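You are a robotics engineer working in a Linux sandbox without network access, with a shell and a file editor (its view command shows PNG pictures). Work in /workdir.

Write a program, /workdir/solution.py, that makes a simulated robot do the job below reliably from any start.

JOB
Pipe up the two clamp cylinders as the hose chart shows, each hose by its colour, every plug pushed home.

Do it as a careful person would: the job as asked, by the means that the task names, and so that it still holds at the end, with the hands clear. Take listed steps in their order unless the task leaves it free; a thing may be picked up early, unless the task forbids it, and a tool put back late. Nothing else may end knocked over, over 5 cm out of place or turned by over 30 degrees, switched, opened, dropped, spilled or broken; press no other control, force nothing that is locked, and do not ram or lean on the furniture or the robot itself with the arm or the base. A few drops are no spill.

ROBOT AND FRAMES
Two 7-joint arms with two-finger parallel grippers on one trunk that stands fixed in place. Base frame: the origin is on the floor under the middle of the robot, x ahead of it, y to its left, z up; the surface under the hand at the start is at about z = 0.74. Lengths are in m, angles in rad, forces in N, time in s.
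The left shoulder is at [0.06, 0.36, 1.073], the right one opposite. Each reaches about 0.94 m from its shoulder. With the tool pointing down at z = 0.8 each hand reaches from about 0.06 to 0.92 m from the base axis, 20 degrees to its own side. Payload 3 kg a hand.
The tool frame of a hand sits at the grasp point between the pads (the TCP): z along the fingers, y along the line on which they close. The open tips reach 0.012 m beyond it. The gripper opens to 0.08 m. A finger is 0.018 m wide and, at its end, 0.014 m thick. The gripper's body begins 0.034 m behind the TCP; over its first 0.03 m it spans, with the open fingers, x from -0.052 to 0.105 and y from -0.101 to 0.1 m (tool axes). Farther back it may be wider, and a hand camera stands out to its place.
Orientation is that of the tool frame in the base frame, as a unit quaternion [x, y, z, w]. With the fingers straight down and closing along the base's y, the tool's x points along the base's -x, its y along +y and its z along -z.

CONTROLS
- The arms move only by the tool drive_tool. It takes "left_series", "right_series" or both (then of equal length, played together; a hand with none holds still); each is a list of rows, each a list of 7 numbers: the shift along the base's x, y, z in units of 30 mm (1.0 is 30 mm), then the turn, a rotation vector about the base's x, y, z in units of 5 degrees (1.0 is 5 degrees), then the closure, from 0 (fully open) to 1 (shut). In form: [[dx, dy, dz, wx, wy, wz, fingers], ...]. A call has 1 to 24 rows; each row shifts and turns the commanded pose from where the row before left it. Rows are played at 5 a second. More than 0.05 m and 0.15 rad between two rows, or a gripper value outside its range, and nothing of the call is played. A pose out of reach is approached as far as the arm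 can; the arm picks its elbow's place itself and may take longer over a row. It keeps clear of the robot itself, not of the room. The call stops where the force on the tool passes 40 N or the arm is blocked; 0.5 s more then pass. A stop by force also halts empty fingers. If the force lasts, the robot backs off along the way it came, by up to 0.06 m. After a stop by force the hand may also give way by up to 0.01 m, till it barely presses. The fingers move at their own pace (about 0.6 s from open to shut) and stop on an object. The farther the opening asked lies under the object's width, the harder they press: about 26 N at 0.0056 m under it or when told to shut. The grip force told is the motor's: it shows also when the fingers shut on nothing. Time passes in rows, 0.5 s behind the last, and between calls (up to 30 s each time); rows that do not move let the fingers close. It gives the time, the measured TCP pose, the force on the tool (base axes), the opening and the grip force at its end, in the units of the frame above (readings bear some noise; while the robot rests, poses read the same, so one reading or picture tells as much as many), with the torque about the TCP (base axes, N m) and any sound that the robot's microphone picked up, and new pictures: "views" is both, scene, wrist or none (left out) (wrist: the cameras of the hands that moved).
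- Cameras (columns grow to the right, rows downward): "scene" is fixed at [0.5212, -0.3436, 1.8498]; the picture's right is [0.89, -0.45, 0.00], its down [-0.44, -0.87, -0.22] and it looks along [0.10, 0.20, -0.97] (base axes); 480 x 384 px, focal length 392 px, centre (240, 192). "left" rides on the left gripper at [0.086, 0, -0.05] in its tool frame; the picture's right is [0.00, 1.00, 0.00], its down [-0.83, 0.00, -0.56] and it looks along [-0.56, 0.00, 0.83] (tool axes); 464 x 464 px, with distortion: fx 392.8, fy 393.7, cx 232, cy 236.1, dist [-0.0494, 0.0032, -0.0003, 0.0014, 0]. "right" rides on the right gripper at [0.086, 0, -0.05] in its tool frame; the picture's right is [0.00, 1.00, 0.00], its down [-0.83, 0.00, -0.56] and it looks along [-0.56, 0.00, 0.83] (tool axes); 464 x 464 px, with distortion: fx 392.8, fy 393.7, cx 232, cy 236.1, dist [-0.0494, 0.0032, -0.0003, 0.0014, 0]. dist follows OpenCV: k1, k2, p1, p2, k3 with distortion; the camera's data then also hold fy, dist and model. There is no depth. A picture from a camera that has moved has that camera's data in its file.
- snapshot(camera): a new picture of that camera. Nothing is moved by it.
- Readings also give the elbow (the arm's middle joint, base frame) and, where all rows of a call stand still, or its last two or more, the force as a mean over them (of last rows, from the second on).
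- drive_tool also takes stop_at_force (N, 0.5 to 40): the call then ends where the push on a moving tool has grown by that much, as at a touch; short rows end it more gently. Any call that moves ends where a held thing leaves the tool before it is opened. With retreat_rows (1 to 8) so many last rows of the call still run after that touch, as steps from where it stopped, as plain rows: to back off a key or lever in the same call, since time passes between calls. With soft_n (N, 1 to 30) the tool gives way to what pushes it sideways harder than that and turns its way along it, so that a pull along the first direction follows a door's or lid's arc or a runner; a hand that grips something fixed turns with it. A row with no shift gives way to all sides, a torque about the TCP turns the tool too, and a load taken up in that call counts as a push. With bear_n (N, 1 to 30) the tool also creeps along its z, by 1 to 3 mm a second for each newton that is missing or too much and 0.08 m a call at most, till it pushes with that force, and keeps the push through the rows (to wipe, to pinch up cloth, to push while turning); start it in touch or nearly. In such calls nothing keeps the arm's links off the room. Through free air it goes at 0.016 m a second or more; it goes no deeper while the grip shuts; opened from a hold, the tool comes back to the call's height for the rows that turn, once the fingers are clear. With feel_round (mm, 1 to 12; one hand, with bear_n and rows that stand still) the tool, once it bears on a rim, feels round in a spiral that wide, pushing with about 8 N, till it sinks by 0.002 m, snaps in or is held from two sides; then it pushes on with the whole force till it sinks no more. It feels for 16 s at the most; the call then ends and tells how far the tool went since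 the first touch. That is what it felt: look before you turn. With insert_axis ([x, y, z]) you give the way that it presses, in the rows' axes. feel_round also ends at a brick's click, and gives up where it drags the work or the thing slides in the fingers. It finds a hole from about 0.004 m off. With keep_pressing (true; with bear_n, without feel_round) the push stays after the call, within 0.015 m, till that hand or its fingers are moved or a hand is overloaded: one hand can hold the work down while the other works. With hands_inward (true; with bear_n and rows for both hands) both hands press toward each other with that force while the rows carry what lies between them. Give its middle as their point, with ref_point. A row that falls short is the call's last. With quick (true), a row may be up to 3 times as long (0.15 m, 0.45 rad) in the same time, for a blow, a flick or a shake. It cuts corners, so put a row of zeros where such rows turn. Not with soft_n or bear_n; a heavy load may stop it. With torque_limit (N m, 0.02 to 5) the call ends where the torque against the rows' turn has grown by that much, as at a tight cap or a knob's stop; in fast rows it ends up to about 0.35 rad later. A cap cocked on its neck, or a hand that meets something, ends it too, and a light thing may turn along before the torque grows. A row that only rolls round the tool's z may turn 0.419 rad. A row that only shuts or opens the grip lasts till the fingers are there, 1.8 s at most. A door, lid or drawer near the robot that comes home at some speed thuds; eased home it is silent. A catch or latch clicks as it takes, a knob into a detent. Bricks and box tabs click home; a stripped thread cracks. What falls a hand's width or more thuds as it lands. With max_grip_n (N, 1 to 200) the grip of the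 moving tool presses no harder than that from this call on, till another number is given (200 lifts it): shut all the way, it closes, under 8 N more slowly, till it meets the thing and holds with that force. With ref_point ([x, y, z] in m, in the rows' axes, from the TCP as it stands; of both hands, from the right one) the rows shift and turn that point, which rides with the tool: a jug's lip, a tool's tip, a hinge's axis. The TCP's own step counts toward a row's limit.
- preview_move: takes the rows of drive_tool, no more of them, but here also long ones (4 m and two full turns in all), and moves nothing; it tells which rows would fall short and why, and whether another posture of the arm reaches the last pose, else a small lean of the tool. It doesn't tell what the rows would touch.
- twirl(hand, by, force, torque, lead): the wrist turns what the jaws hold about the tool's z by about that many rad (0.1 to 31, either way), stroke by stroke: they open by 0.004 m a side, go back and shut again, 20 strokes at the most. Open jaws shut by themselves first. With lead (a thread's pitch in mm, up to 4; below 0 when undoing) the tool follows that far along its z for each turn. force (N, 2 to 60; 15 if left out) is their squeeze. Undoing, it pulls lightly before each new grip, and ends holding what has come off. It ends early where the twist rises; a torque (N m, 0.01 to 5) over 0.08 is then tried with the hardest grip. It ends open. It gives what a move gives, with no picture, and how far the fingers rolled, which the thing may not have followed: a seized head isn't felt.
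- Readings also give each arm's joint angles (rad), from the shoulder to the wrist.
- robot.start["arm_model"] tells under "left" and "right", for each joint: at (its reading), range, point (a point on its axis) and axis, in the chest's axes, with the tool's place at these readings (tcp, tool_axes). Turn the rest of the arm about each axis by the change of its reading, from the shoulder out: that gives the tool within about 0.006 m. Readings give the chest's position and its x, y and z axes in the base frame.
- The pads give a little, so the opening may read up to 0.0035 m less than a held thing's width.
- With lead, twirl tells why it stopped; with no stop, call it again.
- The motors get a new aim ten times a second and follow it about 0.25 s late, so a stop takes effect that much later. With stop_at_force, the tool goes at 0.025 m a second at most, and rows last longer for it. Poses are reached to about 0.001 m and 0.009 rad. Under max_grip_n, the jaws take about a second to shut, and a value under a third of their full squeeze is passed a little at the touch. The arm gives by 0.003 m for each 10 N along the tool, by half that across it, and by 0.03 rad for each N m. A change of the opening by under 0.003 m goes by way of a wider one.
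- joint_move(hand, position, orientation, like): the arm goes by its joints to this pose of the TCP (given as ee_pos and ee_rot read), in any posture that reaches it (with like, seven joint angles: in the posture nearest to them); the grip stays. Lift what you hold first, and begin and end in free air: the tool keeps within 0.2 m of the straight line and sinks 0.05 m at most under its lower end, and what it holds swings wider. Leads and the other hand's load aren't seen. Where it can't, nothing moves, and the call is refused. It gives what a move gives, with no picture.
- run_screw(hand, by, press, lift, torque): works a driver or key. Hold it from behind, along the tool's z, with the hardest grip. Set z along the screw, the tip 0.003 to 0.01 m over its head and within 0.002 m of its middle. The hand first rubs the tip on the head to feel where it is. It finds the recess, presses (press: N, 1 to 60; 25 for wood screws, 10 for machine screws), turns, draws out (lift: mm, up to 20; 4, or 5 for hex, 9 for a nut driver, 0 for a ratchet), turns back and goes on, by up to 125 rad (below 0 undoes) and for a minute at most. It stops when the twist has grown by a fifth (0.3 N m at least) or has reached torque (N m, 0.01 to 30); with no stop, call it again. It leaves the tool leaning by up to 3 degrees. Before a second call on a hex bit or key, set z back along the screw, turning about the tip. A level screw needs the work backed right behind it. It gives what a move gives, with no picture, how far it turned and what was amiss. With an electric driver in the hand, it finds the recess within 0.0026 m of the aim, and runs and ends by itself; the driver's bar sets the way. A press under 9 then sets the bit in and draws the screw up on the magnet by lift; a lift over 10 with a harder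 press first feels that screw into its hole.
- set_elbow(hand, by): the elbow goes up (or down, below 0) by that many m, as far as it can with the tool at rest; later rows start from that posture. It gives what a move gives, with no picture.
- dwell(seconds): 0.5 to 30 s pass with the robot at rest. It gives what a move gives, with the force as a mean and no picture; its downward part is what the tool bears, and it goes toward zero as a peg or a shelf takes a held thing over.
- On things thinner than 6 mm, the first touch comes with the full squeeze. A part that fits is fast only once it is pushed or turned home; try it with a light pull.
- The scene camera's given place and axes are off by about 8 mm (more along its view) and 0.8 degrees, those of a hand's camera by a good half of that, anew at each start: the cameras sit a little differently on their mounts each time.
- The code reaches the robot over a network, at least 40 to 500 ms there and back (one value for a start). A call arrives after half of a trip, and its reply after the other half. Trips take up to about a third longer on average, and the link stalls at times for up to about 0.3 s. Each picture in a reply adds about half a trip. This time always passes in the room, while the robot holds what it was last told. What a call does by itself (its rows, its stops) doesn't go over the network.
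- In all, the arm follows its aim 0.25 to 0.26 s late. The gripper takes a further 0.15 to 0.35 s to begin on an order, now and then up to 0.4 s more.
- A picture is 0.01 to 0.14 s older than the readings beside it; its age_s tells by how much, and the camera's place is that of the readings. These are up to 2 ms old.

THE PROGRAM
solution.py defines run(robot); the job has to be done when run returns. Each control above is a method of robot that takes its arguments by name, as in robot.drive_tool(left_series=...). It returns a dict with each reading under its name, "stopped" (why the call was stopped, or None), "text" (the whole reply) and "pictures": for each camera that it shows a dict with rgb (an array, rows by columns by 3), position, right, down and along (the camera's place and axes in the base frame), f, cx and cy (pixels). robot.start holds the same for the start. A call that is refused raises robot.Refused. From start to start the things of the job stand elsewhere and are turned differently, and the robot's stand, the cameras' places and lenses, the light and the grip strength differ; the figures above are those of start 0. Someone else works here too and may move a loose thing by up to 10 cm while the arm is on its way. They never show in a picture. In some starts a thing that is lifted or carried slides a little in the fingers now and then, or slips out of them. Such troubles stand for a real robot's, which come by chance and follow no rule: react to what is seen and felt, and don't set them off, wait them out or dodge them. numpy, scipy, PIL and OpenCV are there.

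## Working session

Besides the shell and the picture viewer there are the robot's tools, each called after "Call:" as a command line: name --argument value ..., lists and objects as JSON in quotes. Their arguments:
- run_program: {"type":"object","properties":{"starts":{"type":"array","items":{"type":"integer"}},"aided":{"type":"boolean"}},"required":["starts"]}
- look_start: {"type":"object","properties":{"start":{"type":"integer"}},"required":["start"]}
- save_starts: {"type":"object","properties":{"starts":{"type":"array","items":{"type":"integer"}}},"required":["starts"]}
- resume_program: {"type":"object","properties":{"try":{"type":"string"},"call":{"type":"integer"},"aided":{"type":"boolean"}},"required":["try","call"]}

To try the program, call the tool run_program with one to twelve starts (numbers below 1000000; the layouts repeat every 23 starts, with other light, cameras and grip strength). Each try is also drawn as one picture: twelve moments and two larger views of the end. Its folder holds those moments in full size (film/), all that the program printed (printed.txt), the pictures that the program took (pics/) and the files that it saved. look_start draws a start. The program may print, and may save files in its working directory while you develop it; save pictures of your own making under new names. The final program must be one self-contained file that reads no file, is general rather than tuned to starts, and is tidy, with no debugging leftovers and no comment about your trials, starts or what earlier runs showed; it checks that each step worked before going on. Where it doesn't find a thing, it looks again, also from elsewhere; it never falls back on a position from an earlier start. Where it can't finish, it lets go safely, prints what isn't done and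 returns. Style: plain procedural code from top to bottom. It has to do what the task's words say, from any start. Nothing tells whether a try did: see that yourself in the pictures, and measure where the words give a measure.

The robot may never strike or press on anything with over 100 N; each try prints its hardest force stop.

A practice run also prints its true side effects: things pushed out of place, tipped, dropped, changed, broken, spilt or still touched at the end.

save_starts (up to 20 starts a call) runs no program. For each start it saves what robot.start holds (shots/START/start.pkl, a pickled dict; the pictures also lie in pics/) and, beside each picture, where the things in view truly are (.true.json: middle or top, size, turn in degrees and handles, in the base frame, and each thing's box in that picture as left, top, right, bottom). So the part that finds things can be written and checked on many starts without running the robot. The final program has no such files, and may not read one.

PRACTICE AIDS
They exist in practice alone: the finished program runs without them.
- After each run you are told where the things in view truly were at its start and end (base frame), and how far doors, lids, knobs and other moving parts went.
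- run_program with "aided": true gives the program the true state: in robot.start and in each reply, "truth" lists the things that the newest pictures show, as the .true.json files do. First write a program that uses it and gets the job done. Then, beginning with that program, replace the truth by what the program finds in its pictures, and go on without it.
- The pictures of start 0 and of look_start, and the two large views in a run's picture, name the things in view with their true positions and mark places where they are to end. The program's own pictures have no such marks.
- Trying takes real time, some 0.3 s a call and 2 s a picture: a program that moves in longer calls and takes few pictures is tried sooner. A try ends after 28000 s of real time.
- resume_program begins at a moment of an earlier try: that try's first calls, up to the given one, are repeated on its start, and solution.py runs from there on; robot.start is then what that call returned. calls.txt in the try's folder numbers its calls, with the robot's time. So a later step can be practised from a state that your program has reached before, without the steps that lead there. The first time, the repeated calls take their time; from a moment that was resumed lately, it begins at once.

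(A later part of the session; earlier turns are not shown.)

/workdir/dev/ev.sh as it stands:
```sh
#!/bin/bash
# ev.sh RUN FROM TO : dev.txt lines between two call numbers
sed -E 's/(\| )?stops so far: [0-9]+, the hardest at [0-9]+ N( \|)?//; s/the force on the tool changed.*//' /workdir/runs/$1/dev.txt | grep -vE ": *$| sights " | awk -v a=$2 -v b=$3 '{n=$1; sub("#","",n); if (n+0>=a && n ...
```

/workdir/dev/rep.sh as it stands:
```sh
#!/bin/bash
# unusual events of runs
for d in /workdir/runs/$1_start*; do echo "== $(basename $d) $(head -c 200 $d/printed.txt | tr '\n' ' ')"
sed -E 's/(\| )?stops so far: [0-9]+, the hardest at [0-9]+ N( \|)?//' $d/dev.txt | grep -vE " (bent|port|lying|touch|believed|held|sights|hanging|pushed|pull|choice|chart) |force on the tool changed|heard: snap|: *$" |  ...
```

Call:
run_program --starts '[4600,4603,4608,4609,4614,4621,4611,4605]' --aided true

```text
start 4600: the program ran to its end; ended at 1558 s after 889 calls; force stops 0; side effects: none; picture: runs/022_start4600/film.png
truly, at the start (base frame, m): blue hose middle [0.74, 0.148, 0.749]; blue plug middle [0.888, 0.245, 0.747], turned -76.0 degrees; blue plug middle [0.653, -0.008, 0.747], turned 165.0 degrees; yellow hose middle [0.693, -0.386, 0.743]; yellow plug middle [0.726, -0.204, 0.747], turned -11.0 degrees; yellow plug middle [0.652, -0.567, 0.747], turned 169.0 degrees; green hose middle [0.607, 0.201, 0.743]; green plug middle [0.614, 0.386, 0.747], turned -4.0 degrees; green plug middle [0.59, 0.017, 0.747], turned 176.0 degrees; white hose middle [0.649, -0.181, 0.743]; white plug middle [0.626, 0.003, 0.747], turned 7.0 degrees; white plug middle [0.669, -0.365, 0.747], turned -173.0 degrees; red hose middle [0.684, 0.19, 0.743]; red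 plug middle [0.655, 0.373, 0.747], turned 4.0 degrees; red plug middle [0.706, 0.007, 0.747], turned -173.0 degrees
truly, at the end (base frame, m): blue hose middle [0.656, 0.031, 0.766]; blue plug middle [0.752, 0.068, 0.785], turned -94.0 degrees; blue plug middle [0.752, -0.01, 0.785], turned 92.0 degrees; yellow hose middle [0.662, 0.034, 0.762]; yellow plug middle [0.752, 0.112, 0.785], turned -90.0 degrees; yellow plug middle [0.752, -0.045, 0.785], turned -90.0 degrees; green hose middle [0.63, -0.199, 0.76]; green plug middle [0.751, -0.081, 0.785], turned 93.0 degrees; green plug middle [0.53, -0.283, 0.676], turned 44.0 degrees; white hose middle [0.657, -0.178, 0.77]; white plug middle [0.751, -0.115, 0.785], turned -89.0 degrees; white plug middle [0.751, -0.252, 0.785], turned -89.0 degrees; red hose middle [0.666, -0.249, 0.771]; red plug middle [0.752, -0.15, 0.785], turned -89.0 degrees; red plug middle [0.752, -0.355, 0.785], turned -91.0 degrees
Not done: the green hose is not home in HEEL A.
real s 2557 pics 284

start 4603: the program ran to its end; ended at 813 s after 445 calls; force stops 0; side effects: none; picture: runs/022_start4603/film.png
truly, at the start (base frame, m): blue hose middle [0.648, 0.202, 0.743]; blue plug middle [0.641, 0.388, 0.747], turned 1.0 degrees; blue plug middle [0.645, 0.017, 0.747], turned -179.0 degrees; yellow hose middle [0.689, -0.285, 0.743]; yellow plug middle [0.728, -0.105, 0.747], turned -8.0 degrees; yellow plug middle [0.631, -0.46, 0.747], turned 166.0 degrees; green hose middle [0.597, 0.197, 0.743]; green plug middle [0.595, 0.382, 0.747], turned -1.0 degrees; green plug middle [0.588, 0.012, 0.747], turned 179.0 degrees; white hose middle [0.692, -0.292, 0.744]; white plug middle [0.662,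 -0.111, 0.747], turned 7.0 degrees; white plug middle [0.691, -0.475, 0.747], turned 171.0 degrees; red hose middle [0.619, 0.091, 0.743]; red plug middle [0.634, 0.276, 0.747], turned -6.0 degrees; red plug middle [0.597, -0.092, 0.747], turned 174.0 degrees
truly, at the end (base frame, m): blue hose middle [0.655, 0.076, 0.765]; blue plug middle [0.752, 0.118, 0.785], turned -90.0 degrees; blue plug middle [0.752, 0.04, 0.785], turned -89.0 degrees; yellow hose middle [0.663, 0.087, 0.762]; yellow plug middle [0.752, 0.162, 0.785], turned -90.0 degrees; yellow plug middle [0.752, 0.005, 0.785], turned -90.0 degrees; green hose middle [0.661, -0.094, 0.759]; green plug middle [0.752, -0.03, 0.785], turned -90.0 degrees; green plug middle [0.752, -0.158, 0.785], turned -90.0 degrees; white hose middle [0.661, -0.135, 0.762]; white plug middle [0.752, -0.065, 0.785], turned -90.0 degrees; white plug middle [0.752, -0.202, 0.785], turned -90.0 degrees; red hose middle [0.668, -0.203, 0.764]; red plug middle [0.752, -0.1, 0.784], turned -90.0 degrees; red plug middle [0.752, -0.305, 0.785], turned -90.0 degrees
All five hoses are fitted as the chart shows.
real s 1539 pics 119

start 4608: the program ran to its end; ended at 1512 s after 771 calls; force stops 0; side effects: ac green a on the floor; ac green b on the floor; picture: runs/022_start4608/film.png
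truly, at the start (base frame, m): blue hose middle [0.732, 0.274, 0.744]; blue plug middle [0.772, 0.454, 0.747], turned -12.0 degrees; blue plug middle [0.678, 0.098, 0.747], turned 170.0 degrees; yellow hose middle [0.707, -0.275, 0.745]; yellow plug middle [0.738, -0.094, 0.747], turned -21.0 degrees; yellow plug middle [0.702, -0.46, 0.747], turned -178.0 degrees; green hose middle [0.612, 0.173, 0.743]; green plug middle [0.583, 0.356, 0.747], turned 7.0 degrees; green plug middle [0.63, -0.011, 0.747], turned -173.0 degrees; white hose middle [0.723, -0.311, 0.743]; white plug middle [0.682, -0.132, 0.747], turned 0.0 degrees; white plug middle [0.795, -0.481, 0.747], turned -154.0 degrees; red hose middle [0.719, 0.216, 0.743]; red plug middle [0.733, 0.4, 0.747], turned -10.0 degrees; red plug middle [0.705, 0.032, 0.747], turned 176.0 degrees
truly, at the end (base frame, m): blue hose middle [0.656, 0.082, 0.762]; blue plug middle [0.751, 0.118, 0.785], turned -90.0 degrees; blue plug middle [0.752, 0.04, 0.785], turned -90.0 degrees; yellow hose middle [0.66, 0.083, 0.767]; yellow plug middle [0.752, 0.162, 0.785], turned -90.0 degrees; yellow plug middle [0.752, 0.005, 0.785], turned -90.0 degrees; green hose middle [0.53, 0.018, 0.004]; green plug middle [0.373, -0.068, 0.007], turned -72.0 degrees; green plug middle [0.622, 0.164, 0.007], turned 169.0 degrees; white hose middle [0.661, -0.135, 0.762]; white plug middle [0.752, -0.065, 0.785], turned -89.0 degrees; white plug middle [0.752, -0.202, 0.785], turned -90.0 degrees; red hose middle [0.67, -0.196, 0.76]; red plug middle [0.751, -0.101, 0.784], turned -88.0 degrees; red plug middle [0.751, -0.304, 0.784], turned -92.0 degrees
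Not done: the green hose is not home in 3 and HEEL A.
real s 2115 pics 256

start 4609: the program ran to its end; ended at 720 s after 410 calls; force stops 0; side effects: ac blue a on the floor; ac blue b on the floor; picture: runs/022_start4609/film.png
truly, at the start (base frame, m): blue hose middle [0.706, 0.226, 0.745]; blue plug middle [0.787, 0.384, 0.747], turned -22.0 degrees; blue plug middle [0.562, 0.132, 0.748], turned 102.0 degrees; yellow hose middle [0.719, -0.263, 0.743]; yellow plug middle [0.716, -0.078, 0.747], turned 0.0 degrees; yellow plug middle [0.713, -0.448, 0.747], turned 180.0 degrees; green hose middle [0.649, 0.276, 0.743]; green plug middle [0.703, 0.453, 0.747], turned -19.0 degrees; green plug middle [0.585, 0.102, 0.747], turned 162.0 degrees; white hose middle [0.656, -0.193, 0.743]; white plug middle [0.605, -0.015, 0.747], turned 15.0 degrees; white plug middle [0.703, -0.372, 0.747], turned -165.0 degrees; red hose middle [0.7, 0.136, 0.746]; red plug middle [0.827, 0.245, 0.757], turned -76.0 degrees; red plug middle [0.664, -0.034, 0.747], turned -176.0 degrees
truly, at the end (base frame, m): blue hose middle [0.568, 0.156, 0.006]; blue plug middle [0.424, 0.05, 0.007], turned -44.0 degrees; yellow hose middle [0.664, 0.084, 0.761]; yellow plug middle [0.752, 0.162, 0.785], turned -68.0 degrees; yellow plug middle [0.752, 0.005, 0.785], turned 95.0 degrees; green hose middle [0.66, -0.092, 0.76]; green plug middle [0.752, -0.03, 0.784], turned -90.0 degrees; green plug middle [0.752, -0.158, 0.785], turned -90.0 degrees; white hose middle [0.661, -0.135, 0.763]; white plug middle [0.752, -0.065, 0.786], turned -90.0 degrees; white plug middle [0.752, -0.202, 0.786], turned -89.0 degrees; red hose middle [0.67, -0.198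, 0.771]; red plug middle [0.752, -0.1, 0.785], turned -90.0 degrees; red plug middle [0.752, -0.305, 0.785], turned -90.0 degrees
Not done: the blue hose is not home in TOE B and 1.
real s 1262 pics 117

start 4614: the program ran to its end; ended at 802 s after 474 calls; force stops 0; side effects: none; picture: runs/022_start4614/film.png
truly, at the start (base frame, m): blue hose middle [0.67, 0.223, 0.743]; blue plug middle [0.662, 0.408, 0.747], turned 1.0 degrees; blue plug middle [0.667, 0.038, 0.747], turned -179.0 degrees; yellow hose middle [0.591, -0.251, 0.743]; yellow plug middle [0.595, -0.066, 0.747], turned -2.0 degrees; yellow plug middle [0.579, -0.436, 0.747], turned 177.0 degrees; green hose middle [0.607, 0.186, 0.743]; green plug middle [0.581, 0.369, 0.747], turned 6.0 degrees; green plug middle [0.623, 0.001, 0.747], turned -174.0 degrees; white hose middle [0.727, -0.318, 0.743]; white plug middle [0.668, -0.143, 0.747], turned 18.0 degrees; white plug middle [0.783, -0.495, 0.747], turned -162.0 degrees; red hose middle [0.71, 0.233, 0.743]; red plug middle [0.707, 0.418, 0.747], turned 0.0 degrees; red plug middle [0.705, 0.048, 0.747], turned 180.0 degrees
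truly, at the end (base frame, m): blue hose middle [0.657, 0.083, 0.762]; blue plug middle [0.752, 0.118, 0.785], turned -90.0 degrees; blue plug middle [0.752, 0.04, 0.785], turned -90.0 degrees; yellow hose middle [0.659, 0.086, 0.77]; yellow plug middle [0.752, 0.162, 0.786], turned -90.0 degrees; yellow plug middle [0.752, 0.005, 0.785], turned -90.0 degrees; green hose middle [0.66, -0.095, 0.76]; green plug middle [0.752, -0.031, 0.784], turned -88.0 degrees; green plug middle [0.752, -0.158, 0.785], turned -90.0 degrees; white hose middle [0.659, -0.135, 0.767]; white plug middle [0.751, -0.065, 0.786], turned -90.0 degrees; white plug middle [0.752, -0.202, 0.785], turned -90.0 degrees; red hose middle [0.669, -0.2, 0.766]; red plug middle [0.752, -0.1, 0.785], turned -90.0 degrees; red plug middle [0.752, -0.305, 0.785], turned -90.0 degrees
All five hoses are fitted as the chart shows.
real s 1455 pics 127

start 4621: the program ran to its end; ended at 803 s after 449 calls; force stops 0; side effects: none; picture: runs/022_start4621/film.png
truly, at the start (base frame, m): blue hose middle [0.669, 0.223, 0.744]; blue plug middle [0.661, 0.408, 0.747], turned 1.0 degrees; blue plug middle [0.669, 0.037, 0.747], turned -177.0 degrees; yellow hose middle [0.619, -0.239, 0.743]; yellow plug middle [0.586, -0.057, 0.747], turned 9.0 degrees; yellow plug middle [0.644, -0.423, 0.747], turned -171.0 degrees; green hose middle [0.61, 0.236, 0.743]; green plug middle [0.599, 0.421, 0.747], turned 2.0 degrees; green plug middle [0.611, 0.051, 0.747], turned -178.0 degrees; white hose middle [0.701, -0.283, 0.743]; white plug middle [0.705, -0.098, 0.747], turned -2.0 degrees; white plug middle [0.693, -0.468, 0.747], turned 178.0 degrees; red hose middle [0.681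, 0.163, 0.743]; red plug middle [0.723, 0.343, 0.747], turned -14.0 degrees; red plug middle [0.632, -0.016, 0.747], turned 165.0 degrees
truly, at the end (base frame, m): blue hose middle [0.657, 0.086, 0.761]; blue plug middle [0.752, 0.118, 0.785], turned -90.0 degrees; blue plug middle [0.752, 0.04, 0.785], turned -90.0 degrees; yellow hose middle [0.66, 0.082, 0.766]; yellow plug middle [0.752, 0.162, 0.785], turned -89.0 degrees; yellow plug middle [0.752, 0.005, 0.785], turned -90.0 degrees; green hose middle [0.66, -0.094, 0.76]; green plug middle [0.752, -0.03, 0.784], turned -90.0 degrees; green plug middle [0.752, -0.158, 0.785], turned -90.0 degrees; white hose middle [0.66, -0.136, 0.763]; white plug middle [0.752, -0.065, 0.786], turned -90.0 degrees; white plug middle [0.751, -0.202, 0.785], turned -90.0 degrees; red hose middle [0.668, -0.202, 0.769]; red plug middle [0.752, -0.1, 0.785], turned -90.0 degrees; red plug middle [0.752, -0.305, 0.786], turned -90.0 degrees
All five hoses are fitted as the chart shows.
real s 1438 pics 121

start 4611: the program ran to its end; ended at 1590 s after 810 calls; force stops 0; side effects: none; picture: runs/022_start4611/film.png
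truly, at the start (base frame, m): blue hose middle [0.743, 0.266, 0.743]; blue plug middle [0.781, 0.443, 0.747], turned -7.0 degrees; blue plug middle [0.645, 0.115, 0.747], turned 137.0 degrees; yellow hose middle [0.586, -0.27, 0.743]; yellow plug middle [0.575, -0.085, 0.747], turned 2.0 degrees; yellow plug middle [0.589, -0.455, 0.747], turned -178.0 degrees; green hose middle [0.614, 0.257, 0.743]; green plug middle [0.62, 0.442, 0.747], turned -9.0 degrees; green plug middle [0.609, 0.071, 0.747], turned 178.0 degrees; white hose middle [0.632, -0.215, 0.743]; white plug middle [0.616, -0.03, 0.747], turned 4.0 degrees; white plug middle [0.643, -0.4, 0.747], turned -176.0 degrees; red hose middle [0.665, 0.186, 0.743]; red plug middle [0.637, 0.369, 0.747], turned 7.0 degrees; red plug middle [0.694, 0.003, 0.747], turned -168.0 degrees
truly, at the end (base frame, m): blue hose middle [0.657, 0.088, 0.763]; blue plug middle [0.751, 0.118, 0.785], turned -90.0 degrees; blue plug middle [0.752, 0.04, 0.785], turned -90.0 degrees; yellow hose middle [0.638, 0.074, 0.757]; yellow plug middle [0.752, 0.162, 0.785], turned -90.0 degrees; yellow plug middle [0.684, -0.059, 0.747], turned -110.0 degrees; green hose middle [0.66, -0.095, 0.763]; green plug middle [0.752, -0.03, 0.785], turned -89.0 degrees; green plug middle [0.752, -0.158, 0.785], turned -90.0 degrees; white hose middle [0.662, -0.132, 0.759]; white plug middle [0.752, -0.065, 0.784], turned -90.0 degrees; white plug middle [0.752, -0.202, 0.785], turned -90.0 degrees; red hose middle [0.669, -0.202, 0.765]; red plug middle [0.752, -0.1, 0.784], turned -90.0 degrees; red plug middle [0.752, -0.305, 0.786], turned -90.0 degrees
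Not done: the yellow hose is not home in 2.
real s 2397 pics 274

start 4605: the program ran to its end; ended at 904 s after 476 calls; force stops 0; side effects: none; picture: runs/022_start4605/film.png
truly, at the start (base frame, m): blue hose middle [0.67, 0.261, 0.743]; blue plug middle [0.657, 0.446, 0.747], turned 2.0 degrees; blue plug middle [0.671, 0.075, 0.747], turned -178.0 degrees; yellow hose middle [0.633, -0.25, 0.743]; yellow plug middle [0.64, -0.065, 0.747], turned -3.0 degrees; yellow plug middle [0.618, -0.435, 0.747], turned 177.0 degrees; green hose middle [0.598, 0.184, 0.743]; green plug middle [0.583, 0.369, 0.747], turned 3.0 degrees; green plug middle [0.603, -0.001, 0.747], turned -177.0 degrees; white hose middle [0.733, -0.254, 0.743]; white plug middle [0.683, -0.075, 0.747], turned 17.0 degrees; white plug middle [0.793, -0.428, 0.747], turned -153.0 degrees; red hose middle [0.632, 0.245, 0.743]; red plug middle [0.625, 0.43, 0.747], turned 1.0 degrees; red plug middle [0.632, 0.06, 0.747], turned -179.0 degrees
truly, at the end (base frame, m): blue hose middle [0.656, 0.131, 0.764]; blue plug middle [0.752, 0.168, 0.784], turned -90.0 degrees; blue plug middle [0.752, 0.09, 0.786], turned -90.0 degrees; yellow hose middle [0.662, 0.137, 0.761]; yellow plug middle [0.752, 0.212, 0.785], turned -90.0 degrees; yellow plug middle [0.752, 0.055, 0.784], turned -91.0 degrees; green hose middle [0.66, -0.049, 0.761]; green plug middle [0.752, 0.02, 0.785], turned -91.0 degrees; green plug middle [0.752, -0.108, 0.785], turned -90.0 degrees; white hose middle [0.661, -0.089, 0.762]; white plug middle [0.752, -0.015, 0.785], turned -90.0 degrees; white plug middle [0.752, -0.152, 0.785], turned -90.0 degrees; red hose middle [0.668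, -0.152, 0.768]; red plug middle [0.752, -0.05, 0.785], turned -90.0 degrees; red plug middle [0.752, -0.255, 0.785], turned -90.0 degrees
All five hoses are fitted as the chart shows.
real s 1569 pics 125
```

```bash
cd /workdir/dev && mkdir -p ../backup/021 && cp p*.py hook.py chaos.py ../solution.py ../backup/021/; ./rep.sh 021 170 45
```

```text
== 021_start2341 All five hoses are fitted as the chart shows. real s 2058 pics 207 
PLAN {}
#61 t=97.4 FAILED white
#140 t=226.6 NUDGE blue [0.6654, 0.2482, 0.7466] [-0.0199, -0.0018, 0.0]
#228 t=389.3 FAILED white
#310 t=536.0 NUDGE yellow [0.6709, -0.2388, 0.7466] [-0.0199, 0.0017, -0.0]
#336 t=584.7 FAILED yellow
#337 t=590.3 unwind right [0.878, -0.15, -1.101, 2.286, -0.164, 0.93, -0.115]
#350 t=608.0 NUDGE yellow [0.6509, -0.2338, 0.7466] [-0.0483, 0.0129, -0.0]
   #356 t=627.0 drive_tool: heard: pop
#367 t=641.8 EMPTY AGAIN AIR
#413 t=706.5 FAILED yellow
#414 t=711.9 unwind right [1.792, 0.161, -2.053, 2.295, 0.176, 0.925, -0.377]
#427 t=730.5 NUDGE yellow [0.6029, -0.2148, 0.7466] [0.0164, -0.0115, 0.0]
#445 t=762.3 NUDGE white [0.6617, -0.0688, 0.7466] [-0.0676, -0.0182, 0.0]
#460 t=790.1 NUDGE white [0.6607, -0.0688, 0.7466] [-0.0676, -0.0182, 0.0]
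#475 t=820.3 NUDGE white [0.6617, -0.0688, 0.7466] [-0.0676, -0.0182, 0.0]
#491 t=852.2 NUDGE white [0.6607, -0.0678, 0.7466] [-0.0676, -0.0182, 0.0]
#509 t=888.0 NUDGE white [0.705, -0.4207, 0.7466] [-0.02, -0.0, 0.0]
#527 t=921.9 NUDGE white [0.684, -0.4198, 0.7466] [-0.0197, 0.0035, -0.0]
== 021_start2342 All five hoses are fitted as the chart shows. real s 1154 pics 105 
PLAN {}
== 021_start2343 All five hoses are fitted as the chart shows. real s 1227 pics 111 
PLAN {}
#120 t=194.7 NUDGE red [0.7194, 0.3406, 0.7479] [-0.0193, 0.0051, 0.0]
== 021_start2345 All five hoses are fitted as the chart shows. real s 1267 pics 118 
PLAN {}
#191 t=329.4 FAILED white
#337 t=595.9 NUDGE white [0.7516, -0.4541, 0.7476] [-0.0197, -0.0035, 0.0]
```

```bash
cd /workdir/dev && ./rep.sh 022 150 32
```

```text
== 022_start4600 Not done: the green hose is not home in HEEL A. real s 2557 pics 284 
PLAN {3: 'second', 2: 'level_lower', 0: 'offer'}
   #5 t=7.2 drive_tool: left hand out of reach, approached as far as the arm can: row 6 (row 6: the arm is stretched; short by 0.009 m and 0.017 rad)
#66 t=102.2 CHAOS offer left 19 22 green
   #68 t=107.9 drive_tool: heard: thud, thud
#69 t=109.1 RETRY None
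#69 t=109.1 FAILED green
#84 t=131.1 unwind left [0.548, -0.087, -0.782, 2.286, -0.075, 0.92, -0.187]
#173 t=275.9 SWING inf
#230 t=359.3 NUDGE white [0.6681, -0.3636, 0.7474] [-0.0197, -0.0034, 0.0]
#276 t=449.6 CHAOS level_lower left 5 13 white
#279 t=454.8 RETRY right
#368 t=621.8 RETRY left
#404 t=687.3 unwind left [0.913, -0.162, -1.138, 2.288, -0.182, 0.932, -0.11]
#407 t=690.9 CHAOS second right 3 14 blue
   #409 t=693.6 drive_tool: heard: thud
#410 t=694.8 FAILED blue
#426 t=715.9 NUDGE blue [0.6405, -0.1636, 0.7474] [-0.0173, -0.01, 0.0]
#452 t=763.6 FAILED blue
#473 t=798.6 FAILED blue
#495 t=832.7 FAILED blue
#508 t=852.4 NUDGE blue [0.6245, -0.1736, 0.7474] [-0.0181, -0.0084, 0.0]
#526 t=883.5 NUDGE blue [0.6145, -0.1805, 0.7474] [0.0181, 0.0084, -0.0]
#544 t=918.1 NUDGE blue [0.6305, -0.1686, 0.7474] [-0.041, -0.0286, 0.0]
   #575 t=979.0 drive_tool: heard: pop
#597 t=1011.6 EMPTY AGAIN HEEL B
#676 t=1150.7 FAILED white
#692 t=1173.4 EMPTY AGAIN HEEL A
#728 t=1224.3 NO CHOICE
#741 t=1254.5 FAILED green
#742 t=1260.0 unwind right [-1.768, -0.607, 1.415, 2.25, 0.684, 1.101, -0.738]
#754 t=1278.4 NO CHOICE
#767 t=1311.4 FAILED green
== 022_start4603 All five hoses are fitted as the chart shows. real s 1539 pics 119 
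PLAN {4: 'slide', 1: 'hang', 0: 'level_upper'}
#80 t=129.2 CHAOS level_upper left 8 13 green
   #82 t=133.1 drive_tool: heard: thud
#83 t=134.4 RETRY right
#133 t=226.4 unwind left [0.717, -0.106, -0.944, 2.285, -0.108, 0.92, -0.161]
#157 t=262.8 CHAOS hang left 17 19 blue
   #159 t=268.6 drive_tool: heard: thud
#160 t=270.0 FAILED blue
#286 t=505.0 unwind left [0.789, -0.12, -1.016, 2.288, -0.124, 0.925, -0.147]
#406 t=742.6 CHAOS slide left [0.0016, 0.0, 0.0034] 6.684
#406 t=742.6 CHAOS slide right [-0.0015, 0.0, 0.0014] 2.7019
== 022_start4605 All five hoses are fitted as the chart shows. real s 1569 pics 125 
PLAN {4: 'hang', 0: 'giveup', 3: 'slide'}
#66 t=111.5 CHAOS giveup green
#66 t=111.5 RETRY left
#70 t=121.4 CHAOS giveup green
#70 t=121.4 RETRY left
#74 t=131.1 CHAOS giveup green
#74 t=131.1 RETRY left
#78 t=140.9 FAILED green
#190 t=358.6 SWING 0.037
#340 t=644.4 CHAOS slide left [0.0045, 0.0, 0.0032] 8.584
#340 t=644.4 CHAOS slide right [-0.0019, 0.0, 0.0035] 2.3428
#390 t=738.7 CHAOS hang left 4 10 red
#393 t=745.9 FAILED red
== 022_start4608 Not done: the green hose is not home in 3 and HEEL A. real s 2115 pics 256 
PLAN {4: 'level_upper', 2: 'slide', 0: 'hang'}
#64 t=104.3 CHAOS hang left 18 19 green
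   #66 t=110.4 drive_tool: heard: thud
#67 t=111.7 FAILED green
   #68 t=113.1 drive_tool: heard: thud, thud
#70 t=118.3 unwind left [0.997, -0.19, -1.208, 2.286, -0.22, 0.939, -0.075]
#224 t=395.9 FAILED white
#266 t=482.1 CHAOS slide left [-0.0001, 0.0, -0.0021] -0.6894
#266 t=482.1 CHAOS slide right [-0.0027, 0.0, 0.001] -4.184
#304 t=550.6 NUDGE white [0.7953, -0.4813, 0.7478] [0.0173, 0.01, -0.0]
#326 t=595.4 FAILED white
#339 t=617.4 NUDGE white [0.8133, -0.4703, 0.7478] [0.0164, 0.0115, -0.0]
#361 t=670.4 FAILED white
#374 t=693.3 NUDGE white [0.8303, -0.4583, 0.7478] [0.0153, 0.0129, -0.0]
#396 t=740.7 FAILED white
#408 t=762.4 unwind left [0.614, -0.112, -0.829, 2.292, -0.108, 0.93, -0.141]
#410 t=764.1 NUDGE white [0.8433, -0.4473, 0.7478] [0.0115, 0.0164, -0.0]
#432 t=811.0 FAILED white
#445 t=834.3 NUDGE white [0.8532, -0.4303, 0.7478] [0.0084, 0.0181, -0.0]
#465 t=886.6 FAILED white
#478 t=907.8 NUDGE white [0.8602, -0.4163, 0.7478] [0.0052, 0.0193, -0.0]
#496 t=948.0 NUDGE white [0.6791, -0.1333, 0.7478] [-0.0697, -0.0061, 0.0]
#514 t=986.5 NUDGE white [0.8482, -0.4203, 0.7478] [-0.0068, -0.0188, 0.0]
#532 t=1024.6 NUDGE white [0.8333, -0.4403, 0.7478] [-0.0128, -0.0153, 0.0]
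#549 t=1063.2 unwind right [-0.759, -0.077, 0.513, 2.29, 0.051, 0.92, -0.279]
#551 t=1065.6 NUDGE white [0.8153, -0.4553, 0.7478] [-0.0153, -0.0129, 0.0]
#569 t=1102.9 NUDGE white [0.7953, -0.4663, 0.7478] [0.0173, 0.01, -0.0]
#587 t=1137.7 NUDGE white [0.8123, -0.4563, 0.7478] [-0.0287, -0.0201, 0.0]
#604 t=1176.6 unwind left [0.625, -0.093, -0.848, 2.278, -0.079, 0.932, -0.18]
#610 t=1192.1 FAILED white
#623 t=1214.5 NUDGE white [0.7793, -0.4743, 0.7478] [0.0181, 0.0085, -0.0]
#645 t=1259.3 FAILED white
== 022_start4609 Not done: the blue hose is not home in TOE B and 1. real s 1262 pics 117 
PLAN {3: 'offer', 1: 'hang', 4: 'lift'}
#110 t=179.5 unwind left [0.831, -0.134, -1.052, 2.286, -0.145, 0.93, -0.126]
#134 t=215.6 CHAOS hang right 2 9 yellow
#137 t=220.6 FAILED yellow
#303 t=519.4 CHAOS offer left 5 22 blue
   #305 t=522.5 drive_tool: heard: thud
   #306 t=523.9 drive_tool: heard: thud, thud
#306 t=523.9 RETRY None
#306 t=523.9 FAILED blue
#309 t=529.8 unwind left [1.155, -0.326, -1.344, 2.272, -0.386, 0.983, 0.047]
#390 t=678.4 NO CHOICE
#400 t=700.7 NO CHOICE
#410 t=720.5 NO CHOICE
== 022_start4611 Not done: the yellow hose is not home in 2. real s 2397 pics 274 
PLAN {2: 'second', 1: 'hang', 0: 'hang'}
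#64 t=103.3 CHAOS hang left 4 20 green
   #66 t=106.4 drive_tool: heard: thud
#67 t=107.8 FAILED green
#160 t=274.2 CHAOS hang left 1 7 blue
#163 t=278.7 FAILED blue
#247 t=436.1 unwind left [0.651, -0.117, -0.876, 2.295, -0.113, 0.923, -0.148]
#292 t=529.0 CHAOS second right 8 14 yellow
   #294 t=533.5 drive_tool: heard: thud
#295 t=534.8 FAILED yellow
#320 t=580.5 FAILED yellow
#342 t=622.5 FAILED yellow
#362 t=661.7 FAILED yellow
#375 t=684.5 NUDGE green [0.6154, 0.4354, 0.748] [-0.0199, 0.0017, 0.0]
#391 t=714.9 NUDGE green [0.6154, 0.4354, 0.748] [0.0199, -0.0017, -0.0]
#409 t=754.7 NUDGE green [0.6304, 0.4345, 0.748] [-0.0197, 0.0034, 0.0]
#426 t=792.3 unwind left [0.618, -0.106, -0.84, 2.285, -0.103, 0.932, -0.161]
#494 t=932.9 NUDGE green [0.6084, 0.4354, 0.748] [0.0349, -0.003, -0.0]
#581 t=1107.1 FAILED yellow
#596 t=1134.7 FAILED yellow
#611 t=1164.1 FAILED yellow
#626 t=1195.6 FAILED yellow
#641 t=1228.0 FAILED yellow
#656 t=1259.6 FAILED yellow
#671 t=1293.6 FAILED yellow
#686 t=1324.1 FAILED yellow
#701 t=1354.0 FAILED yellow
#713 t=1376.6 unwind left [0.606, -0.101, -0.82, 2.29, -0.094, 0.925, -0.155]
#717 t=1389.1 FAILED yellow
#732 t=1423.0 FAILED yellow
#747 t=1456.2 FAILED yellow
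#759 t=1479.0 unwind right [-0.88, -0.086, 0.632, 2.286, 0.054, 0.93, -0.288]
== 022_start4614 All five hoses are fitted as the chart shows. real s 1455 pics 127 
PLAN {3: 'hang', 2: 'second', 1: 'level_lower'}
#148 t=247.5 CHAOS level_lower right 6 13 blue
#151 t=252.2 RETRY left
#257 t=429.1 CHAOS second right 9 14 yellow
#260 t=434.4 FAILED yellow
#320 t=526.2 CHAOS hang left 4 9 red
#323 t=533.2 FAILED red
== 022_start4621 All five hoses are fitted as the chart shows. real s 1438 pics 121 
PLAN {0: 'slide', 1: 'hang', 2: 'second'}
#80 t=135.1 CHAOS slide left [-0.0015, 0.0, -0.0015] 5.3033
#80 t=135.1 CHAOS slide right [-0.0036, 0.0, -0.0032] -1.935
#130 t=224.3 CHAOS hang left 7 19 blue
   #132 t=227.8 drive_tool: heard: thud
#133 t=229.1 FAILED blue
#261 t=455.0 CHAOS second left 4 14 white
#264 t=459.6 FAILED white
```

```bash
cd /workdir/dev && ./ev.sh 021_start2341 50 64 260; echo ...; ./ev.sh 021_start2341 215 230 260; echo ...; ./ev.sh 021_start2341 300 368 260; echo; ./ev.sh 021_start2341 400 545 260 | grep -v NUDGE; cat t13.py t14.py
```

```text
#59 t=88.6 choice None {'hand': 'right', 'plug': ([0.707, -0.4147, 0.7466], [-0.2579, -0.9662, 0.0]), 'push': [0.0, -0.0, 0.0], 'safe': False, 'cost': -1.484, 'colour': 'white', 'caught': True, 'far_end': [0.6637, -0.0698, 0.7466]}
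#61 t=97.4 FAILED white
...
#224 t=379.5 choice None {'hand': 'right', 'plug': ([0.706, -0.4147, 0.7466], [-0.1728, -0.985, 0.0]), 'push': [0.0, -0.0, 0.0], 'safe': False, 'cost': -0.484, 'colour': 'white', 'caught': True, 'far_end': [0.6637, -0.0688, 0.7466]}
#228 t=389.3 lying right white q=0.42 c=[ 705.2 -422.1  742.7] a=[-14. -76.   4.]
#228 t=389.3 FAILED white
...
#310 t=536.0 choice None {'hand': 'right', 'plug': ([0.6709, -0.2388, 0.7466], [-0.0863, -0.9963, 0.0]), 'push': [-0.0199, 0.0017, -0.0], 'safe': False, 'cost': 2.876, 'colour': 'yellow', 'caught': True, 'far_end': [0.7206, 0.1193, 0.7466]}
#310 t=536.0 NUDGE yellow [0.6709, -0.2388, 0.7466] [-0.0199, 0.0017, -0.0]
#313 t=547.6 touch [0.0003, -0.0005, 0.0007]
#328 t=569.8 choice None {'hand': 'right', 'plug': ([0.6509, -0.2338, 0.7466], [-0.1728, -0.985, 0.0]), 'push': [0.0, -0.0, 0.0], 'safe': False, 'cost': 0.576, 'colour': 'yellow', 'caught': True, 'far_end': [0.7176, 0.1193, 0.7466]}
#332 t=579.8 lying right yellow q=0.56 c=[ 649.2 -235.1  745.2] a=[-12. -78.  -0.]
#336 t=584.7 touch [0.0001, -0.0006, 0.0045]
#336 t=584.7 FAILED yellow
#337 t=590.3 unwind right [0.878, -0.15, -1.101, 2.286, -0.164, 0.93, -0.115]
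#350 t=608.0 choice None {'hand': 'right', 'plug': ([0.6509, -0.2338, 0.7466], [-0.2579, -0.9662, 0.0]), 'push': [-0.0483, 0.0129, -0.0], 'safe': False, 'cost': 3.326, 'colour': 'yellow', 'caught': True, 'far_end': [0.7186, 0.1203, 0.7466]}
#350 t=608.0 NUDGE yellow [0.6509, -0.2338, 0.7466] [-0.0483, 0.0129, -0.0]
#353 t=618.9 touch [-0.0012, -0.0013, 0.0006]
   #356 t=627.0 drive_tool: heard: pop
#367 t=641.8 EMPTY AGAIN AIR
#368 t=641.8 choice None {'hand': 'right', 'plug': ([0.6819, -0.2678, 0.7466], [0.9067, -0.4218, 0.0]), 'push': [0.0, 0.0, -0.0], 'safe': False, 'cost': -9.175, 'colour': 'red', 'caught': True, 'far_end': [0.3464, -0.1117, 0.7466]}

#404 t=690.9 choice None {'hand': 'right', 'plug': ([0.6029, -0.2148, 0.7466], [-0.5728, -0.8197, 0.0]), 'push': [0.0, -0.0, 0.0], 'safe': False, 'cost': 0.576, 'colour': 'yellow', 'caught': True, 'far_end': [0.7196, 0.1193, 0.7466]}
#408 t=700.9 lying right yellow q=0.59 c=[ 603.2 -216.1  745.7] a=[-31. -59.  -0.]
#413 t=706.5 touch [0.0002, 0.0007, 0.0043]
#413 t=706.5 FAILED yellow
#414 t=711.9 unwind right [1.792, 0.161, -2.053, 2.295, 0.176, 0.925, -0.377]
#427 t=730.5 choice None {'hand': 'right', 'plug': ([0.6029, -0.2148, 0.7466], [-0.5728, -0.8197, 0.0]), 'push': [0.0164, -0.0115, 0.0], 'safe': False, 'cost': 2.876, 'colour': 'yellow', 'caught': True, 'far_end': [0.7186, 0.1193, 0.7466]}
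#430 t=740.5 touch [-0.0007, -0.0014, 0.0007]
#445 t=762.3 choice None {'hand': 'right', 'plug': ([0.6617, -0.0688, 0.7466], [-0.2597, 0.9657, 0.0]), 'push': [-0.0676, -0.0182, 0.0], 'safe': False, 'cost': 9.0704, 'colour': 'white', 'caught': True, 'far_end': [0.706, -0.4157, 0.7466]}
#447 t=771.4 touch [0.0012, -0.0006, 0.0045]
#460 t=790.1 choice None {'hand': 'right', 'plug': ([0.6607, -0.0688, 0.7466], [-0.2597, 0.9657, 0.0]), 'push': [-0.0676, -0.0182, 0.0], 'safe': False, 'cost': 12.0704, 'colour': 'white', 'caught': True, 'far_end': [0.706, -0.4157, 0.7466]}
#462 t=800.5 touch [0.0001, -0.0005, 0.0031]
#475 t=820.3 choice None {'hand': 'right', 'plug': ([0.6617, -0.0688, 0.7466], [-0.2597, 0.9657, 0.0]), 'push': [-0.0676, -0.0182, 0.0], 'safe': False, 'cost': 15.0704, 'colour': 'white', 'caught': True, 'far_end': [0.706, -0.4157, 0.7466]}
#478 t=832.6 touch [-0.001, 0.0003, 0.0025]
#491 t=852.2 choice None {'hand': 'right', 'plug': ([0.6607, -0.0678, 0.7466], [-0.2597, 0.9657, 0.0]), 'push': [-0.0676, -0.0182, 0.0], 'safe': False, 'cost': 18.0784, 'colour': 'white', 'caught': True, 'far_end': [0.706, -0.4147, 0.7466]}
#494 t=864.3 touch [0.0004, -0.0001, 0.0024]
#509 t=888.0 choice None {'hand': 'right', 'plug': ([0.705, -0.4207, 0.7466], [0.0009, -1.0, 0.0]), 'push': [-0.02, -0.0, 0.0], 'safe': False, 'cost': -1.184, 'colour': 'white', 'caught': True, 'far_end': [0.5908, -0.0968, 0.7466]}
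#512 t=899.8 touch [0.0003, -0.0007, 0.0005]
#527 t=921.9 choice None {'hand': 'right', 'plug': ([0.684, -0.4198, 0.7466], [-0.1728, -0.985, 0.0]), 'push': [-0.0197, 0.0035, -0.0], 'safe': False, 'cost': -1.184, 'colour': 'white', 'caught': True, 'far_end': [0.5908, -0.0978, 0.7466]}
#530 t=933.9 touch [0.0005, 0.0001, 0.0008]
#545 t=954.3 choice None {'hand': 'right', 'plug': ([0.665, -0.4158, 0.7466], [-0.2579, -0.9662, 0.0]), 'push': [0.0, -0.0, 0.0], 'safe': True, 'cost': 0.516, 'colour': 'white', 'caught': True, 'far_end': [0.5908, -0.0988, 0.7466]}
from ld import *
import time
S=parts(*ALL,'p6_work.py'); S.note=lambda *a:None
S.in_reach=lambda *a:True
for run in sorted(glob.glob('/workdir/runs/01[12]_start*')):
    run=run.split('/')[-1]
    L=load(run); E=[e for e in L if 'survey' in e['stack']]
    out=[]
    for k in ([0] if run[4:] not in ('start0','start10','start13') else range(0,min(len(E),30),6)):
        cell=dict(E[k]['cell'],tried=[]); views=[view_of(S,e) for e in E[k:k+6]]
        cols=[c for c,p in cell['chart'].items() if not set(p)&cell['home']]
        t=time.time(); o=S.choose_plug(cell,views)
        print(run,k//6,round(time.time()-t,1),o and (round(o['cost'],1),o['colour'],o['hand'],o['plug'][0][:2].round(3).tolist(),o['push'][:2].round(3).tolist(),bool(o['caught'])))
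from ld import *
S=parts(*ALL,'p6_work.py'); S.note=lambda *a:None
ims=[]
for a in sys.argv[1:]:
    run,k=a.split(':'); k=int(k)
    L=load(run); E=[e for e in L if 'survey' in e['stack']]; k=k%(len(E)//6); E=E[6*k:6*k+6]
    cell=E[-1]['cell']; views=[view_of(S,e) for e in E]
    pts,maps=S.bench_maps(cell,views)
    print(a,E[0]['n'],{c:[(round(float(s),2),pts[a][:2].round(3).tolist()) for s,a,d in S.spot_plugs(maps[c]) if s>0.55] for c in maps if not set(cell['chart'][c])&cell['home']})
    im=np.clip(sum(maps[c][...,None]*np.array(PAL[c]) for c in maps),0,255).astype(np.uint8)[::-1,::-1]
    ims.append(cv2.resize(im[60:],None,fx=0.7,fy=0.7,interpolation=cv2.INTER_AREA))
cv2.imwrite('/workdir/v/a.png',np.vstack(ims)[...,::-1])
```

View /workdir/runs/021_start2341/film.png

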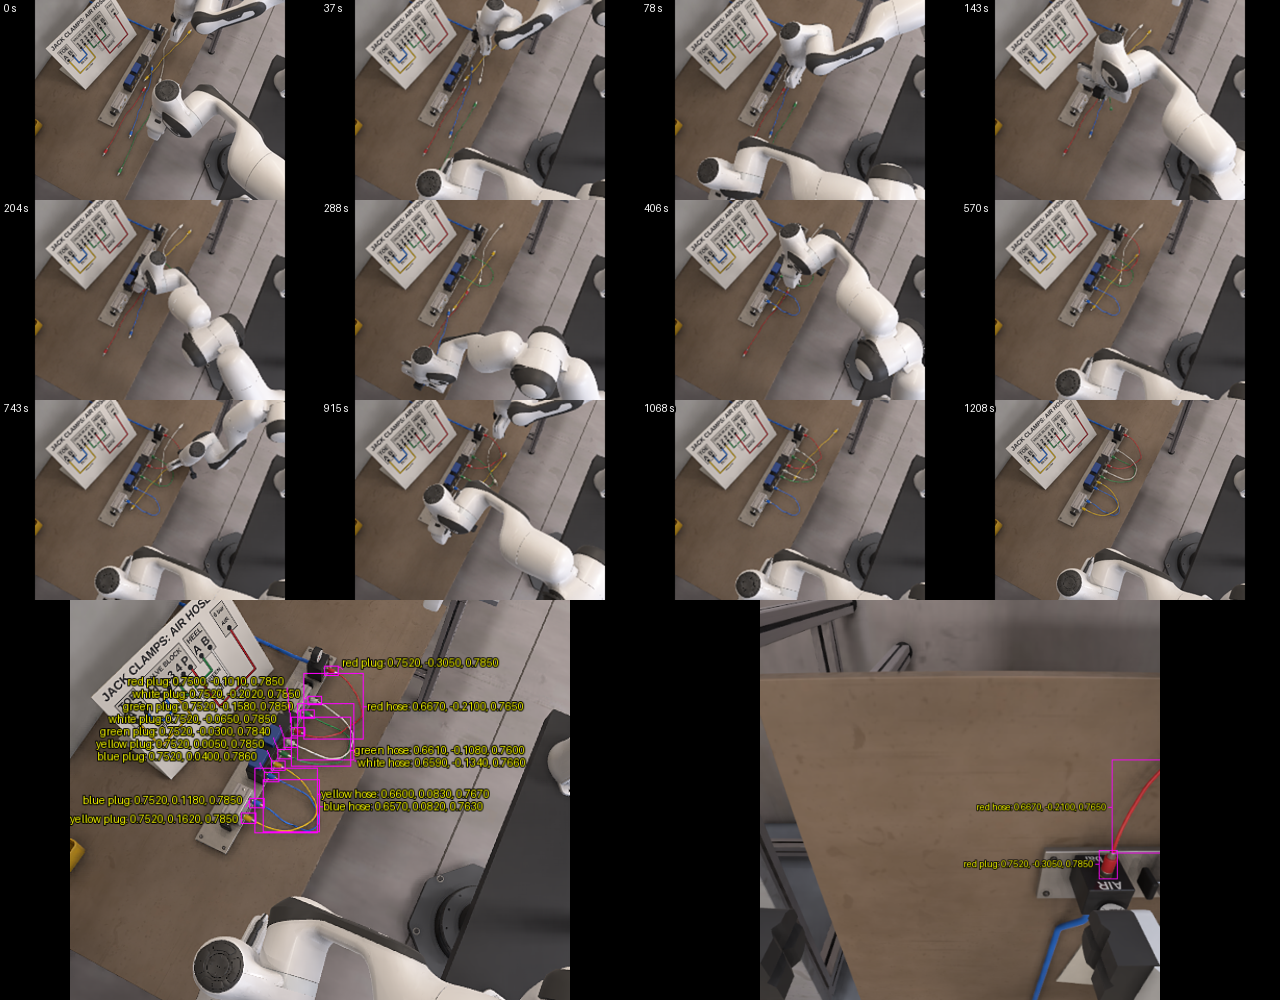

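```bash
cd /workdir/dev && cat ld.py; python3 t14.py 021_start2341:0 021_start2341:2 021_start2341:4 021_start2341:6 021_start2341:7; grep choice ../runs/021_start2341/dev.txt | sed -E "s/, 'far_end.*//; s/choice None//; s/[{}']//g" | cut -c1-200 | head -9
```

```text
import sys,pickle,glob,numpy as np,cv2
sys.path.insert(0,'/workdir/dev')
from mont import mont
from scipy.spatial.transform import Rotation
def load(run): return pickle.load(open(f'/workdir/runs/{run}/log.pkl','rb'))
def view_of(S,e,cell=None):
    cell=cell or e['cell']
    (hand,p),=[(h,p) for h,p in e['pictures'].items() if h!='scene']
    class R:
        def snapshot(s,camera): return {'pictures':{hand:p}}
    return S.look(dict(cell,robot=R()),hand)
def rgb(e):
    (hand,p),=[(h,p) for h,p in e['pictures'].items()][:1]
    return p['rgb'][::-1,::-1] if hand!='scene' else p['rgb']
def parts(*names):
    import types
    m=types.ModuleType('S'); src=''.join(open('/workdir/dev/'+n).read() for n in names)
    open('/tmp/parts.py','w').write(src)
    exec(compile(src,'/tmp/parts.py','exec'),m.__dict__); return m
def true_plugs(truth, colour):
    out=[]
    for t in truth or []:
        if t['name']==colour+' plug':
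            h=np.radians(t['yaw']+90); e=np.radians(t['tilt']-90)
            a=np.array([np.cos(h)*np.cos(e),np.sin(h)*np.cos(e),np.sin(e)])
            out.append((np.array(t['centre'])-0.005*a,a))
    return out
def pose_of(e):
    hand=list(e['pictures'])[0]
    return np.array(e['last'][hand+'_ee_pos']),Rotation.from_quat(e['last'][hand+'_ee_rot'])
def nearest_true(e,p):
    return min([(c,t) for c in PAL for t in true_plugs(e['truth'],c)],key=lambda x:np.linalg.norm(x[1][0]-p))
def crop(S,v,p,half=60,size=230):
    m=S.project(v,p).astype(int).clip(0,463); im=cv2.copyMakeBorder(v['rgb'],half,half,half,half,cv2.BORDER_CONSTANT)
    return cv2.resize(im[m[1]:m[1]+2*half,m[0]:m[0]+2*half][::-1,::-1],(size,size),interpolation=cv2.INTER_CUBIC)
PAL={'yellow':(255,230,0),'blue':(40,90,255),'green':(0,220,60),'white':(255,255,255),'red':(255,30,30)}
def overlay(S,v,plug,half=70,scale=2,others=()):
    im=cv2.resize(v['rgb'],None,fx=scale,fy=scale,interpolation=cv2.INTER_CUBIC)
    for pl,col in [(plug,(0,255,255))]+[(o,(255,0,255)) for o in others]:
        c,a=pl; sd=S.across(a); an=np.linspace(0,2*np.pi,40)
        for s,r in ((-0.0175,S.PLUG[1][2]),(-0.0095,0.007),(0.0095,0.007),(0.0175,S.PLUG[3][2])):
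            P=c+s*a+r*(np.outer(np.cos(an),sd[0])+np.outer(np.sin(an),sd[1]))
            px=(S.project(v,P)+0.5)*scale-0.5
            for q in px[::2]: 
                if 0<=q[1]<len(im)-1 and 0<=q[0]<len(im)-1: im[int(round(q[1])),int(round(q[0]))]=col
    m=((S.project(v,plug[0])+0.5)*scale).astype(int).clip(0,len(im)); h=half*scale
    im=cv2.copyMakeBorder(im,h,h,h,h,cv2.BORDER_CONSTANT)
    return im[m[1]:m[1]+2*h,m[0]:m[0]+2*h][::-1,::-1]
ALL=('p1_head.py','p2_motion.py','p3_cam.py','p4_plug.py','p5_edge.py')
def edges_on(S,v,plug,half=60,size=300):
    c,a=plug; asd=S.unit(np.cross(a,v['place']-c)); F=np.array([a,np.cross(asd,a),asd])
    m=S.project(v,c).astype(int).clip(0,463); im=cv2.copyMakeBorder(v['rgb'],half,half,half,half,cv2.BORDER_CONSTANT)
    im=im[m[1]:m[1]+2*half,m[0]:m[0]+2*half]; k=size/(2*half)
    im=cv2.resize((255*(im/255.)**0.6).astype(np.uint8),(size,size),interpolation=cv2.INTER_CUBIC)
    for q in (S.project(v,c+S.plug_edges().mean(1)@F)-m+half+0.5)*k-0.5: cv2.circle(im,tuple(np.round(q).astype(int)),1,(0,255,255),-1)
    return im[::-1,::-1]
def cases(S,runs,fn):
    out=[]
    for run in runs:
        for i,e in enumerate(load(run)):
            if fn in e['stack'] and e['truth']:
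                v=view_of(S,e); p=pose_of(e)
                c,t=nearest_true(e,p[0]+p[1].apply([0,0,0.03*(fn!='check_held')]))
                out.append((f'{run[1:3]}/{run[9:]}:{i}',v,p,c,t,e['cell']))
    return out
021_start2341:0 50 {'yellow': [(0.95, [0.649, -0.401]), (0.73, [0.732, -0.05])], 'blue': [(0.94, [0.665, 0.248]), (0.92, [0.733, -0.109])], 'green': [(0.99, [0.627, 0.066]), (0.98, [0.627, 0.426])], 'white': [(0.96, [0.707, -0.415]), (0.9, [0.664, -0.07])], 'red': [(0.95, [0.717, 0.017]), (0.93, [0.732, 0.378])]}
021_start2341:2 131 {'yellow': [(0.95, [0.649, -0.401]), (0.74, [0.732, -0.05])], 'blue': [(0.93, [0.665, 0.248]), (0.92, [0.733, -0.109])], 'white': [(0.96, [0.707, -0.415]), (0.91, [0.663, -0.068])], 'red': [(0.94, [0.717, 0.017]), (0.91, [0.732, 0.378])]}
021_start2341:4 215 {'yellow': [(0.96, [0.67, -0.24]), (0.91, [0.712, 0.119])], 'white': [(0.93, [0.664, -0.069]), (0.92, [0.706, -0.415])], 'red': [(0.96, [0.694, 0.025]), (0.93, [0.73, 0.383])]}
021_start2341:6 301 {'yellow': [(0.94, [0.671, -0.239]), (0.93, [0.721, 0.119])], 'white': [(0.95, [0.706, -0.416]), (0.88, [0.663, -0.069])]}
021_start2341:7 319 {'yellow': [(0.91, [0.718, 0.119]), (0.87, [0.651, -0.234])], 'white': [(0.93, [0.706, -0.416]), (0.86, [0.662, -0.067])]}
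#59 t=88.6  hand: right, plug: ([0.707, -0.4147, 0.7466], [-0.2579, -0.9662, 0.0]), push: [0.0, -0.0, 0.0], safe: False, cost: -1.484, colour: white, caught: True
#74 t=116.3  hand: left, plug: ([0.6273, 0.4272, 0.7466], [-0.0009, 1.0, 0.0]), push: [-0.0, -0.0, 0.0], safe: True, cost: 0.384, colour: green, caught: False
#140 t=226.6  hand: left, plug: ([0.6654, 0.2482, 0.7466], [-0.0881, 0.9961, 0.0]), push: [-0.0199, -0.0018, 0.0], safe: False, cost: -1.256, colour: blue, caught: True
#158 t=258.2  hand: left, plug: ([0.6454, 0.2382, 0.7466], [-0.1745, 0.9847, 0.0]), push: [-0.0, -0.0, 0.0], safe: True, cost: 0.444, colour: blue, caught: True
#224 t=379.5  hand: right, plug: ([0.706, -0.4147, 0.7466], [-0.1728, -0.985, 0.0]), push: [0.0, -0.0, 0.0], safe: False, cost: -0.484, colour: white, caught: True
#241 t=409.4  hand: left, plug: ([0.7303, 0.3833, 0.7466], [0.0863, 0.9963, 0.0]), push: [-0.0, 0.0, 0.0], safe: True, cost: 0.825, colour: red, caught: True
#310 t=536.0  hand: right, plug: ([0.6709, -0.2388, 0.7466], [-0.0863, -0.9963, 0.0]), push: [-0.0199, 0.0017, -0.0], safe: False, cost: 2.876, colour: yellow, caught: True
#328 t=569.8  hand: right, plug: ([0.6509, -0.2338, 0.7466], [-0.1728, -0.985, 0.0]), push: [0.0, -0.0, 0.0], safe: False, cost: 0.576, colour: yellow, caught: True
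#350 t=608.0  hand: right, plug: ([0.6509, -0.2338, 0.7466], [-0.2579, -0.9662, 0.0]), push: [-0.0483, 0.0129, -0.0], safe: False, cost: 3.326, colour: yellow, caught: True
```

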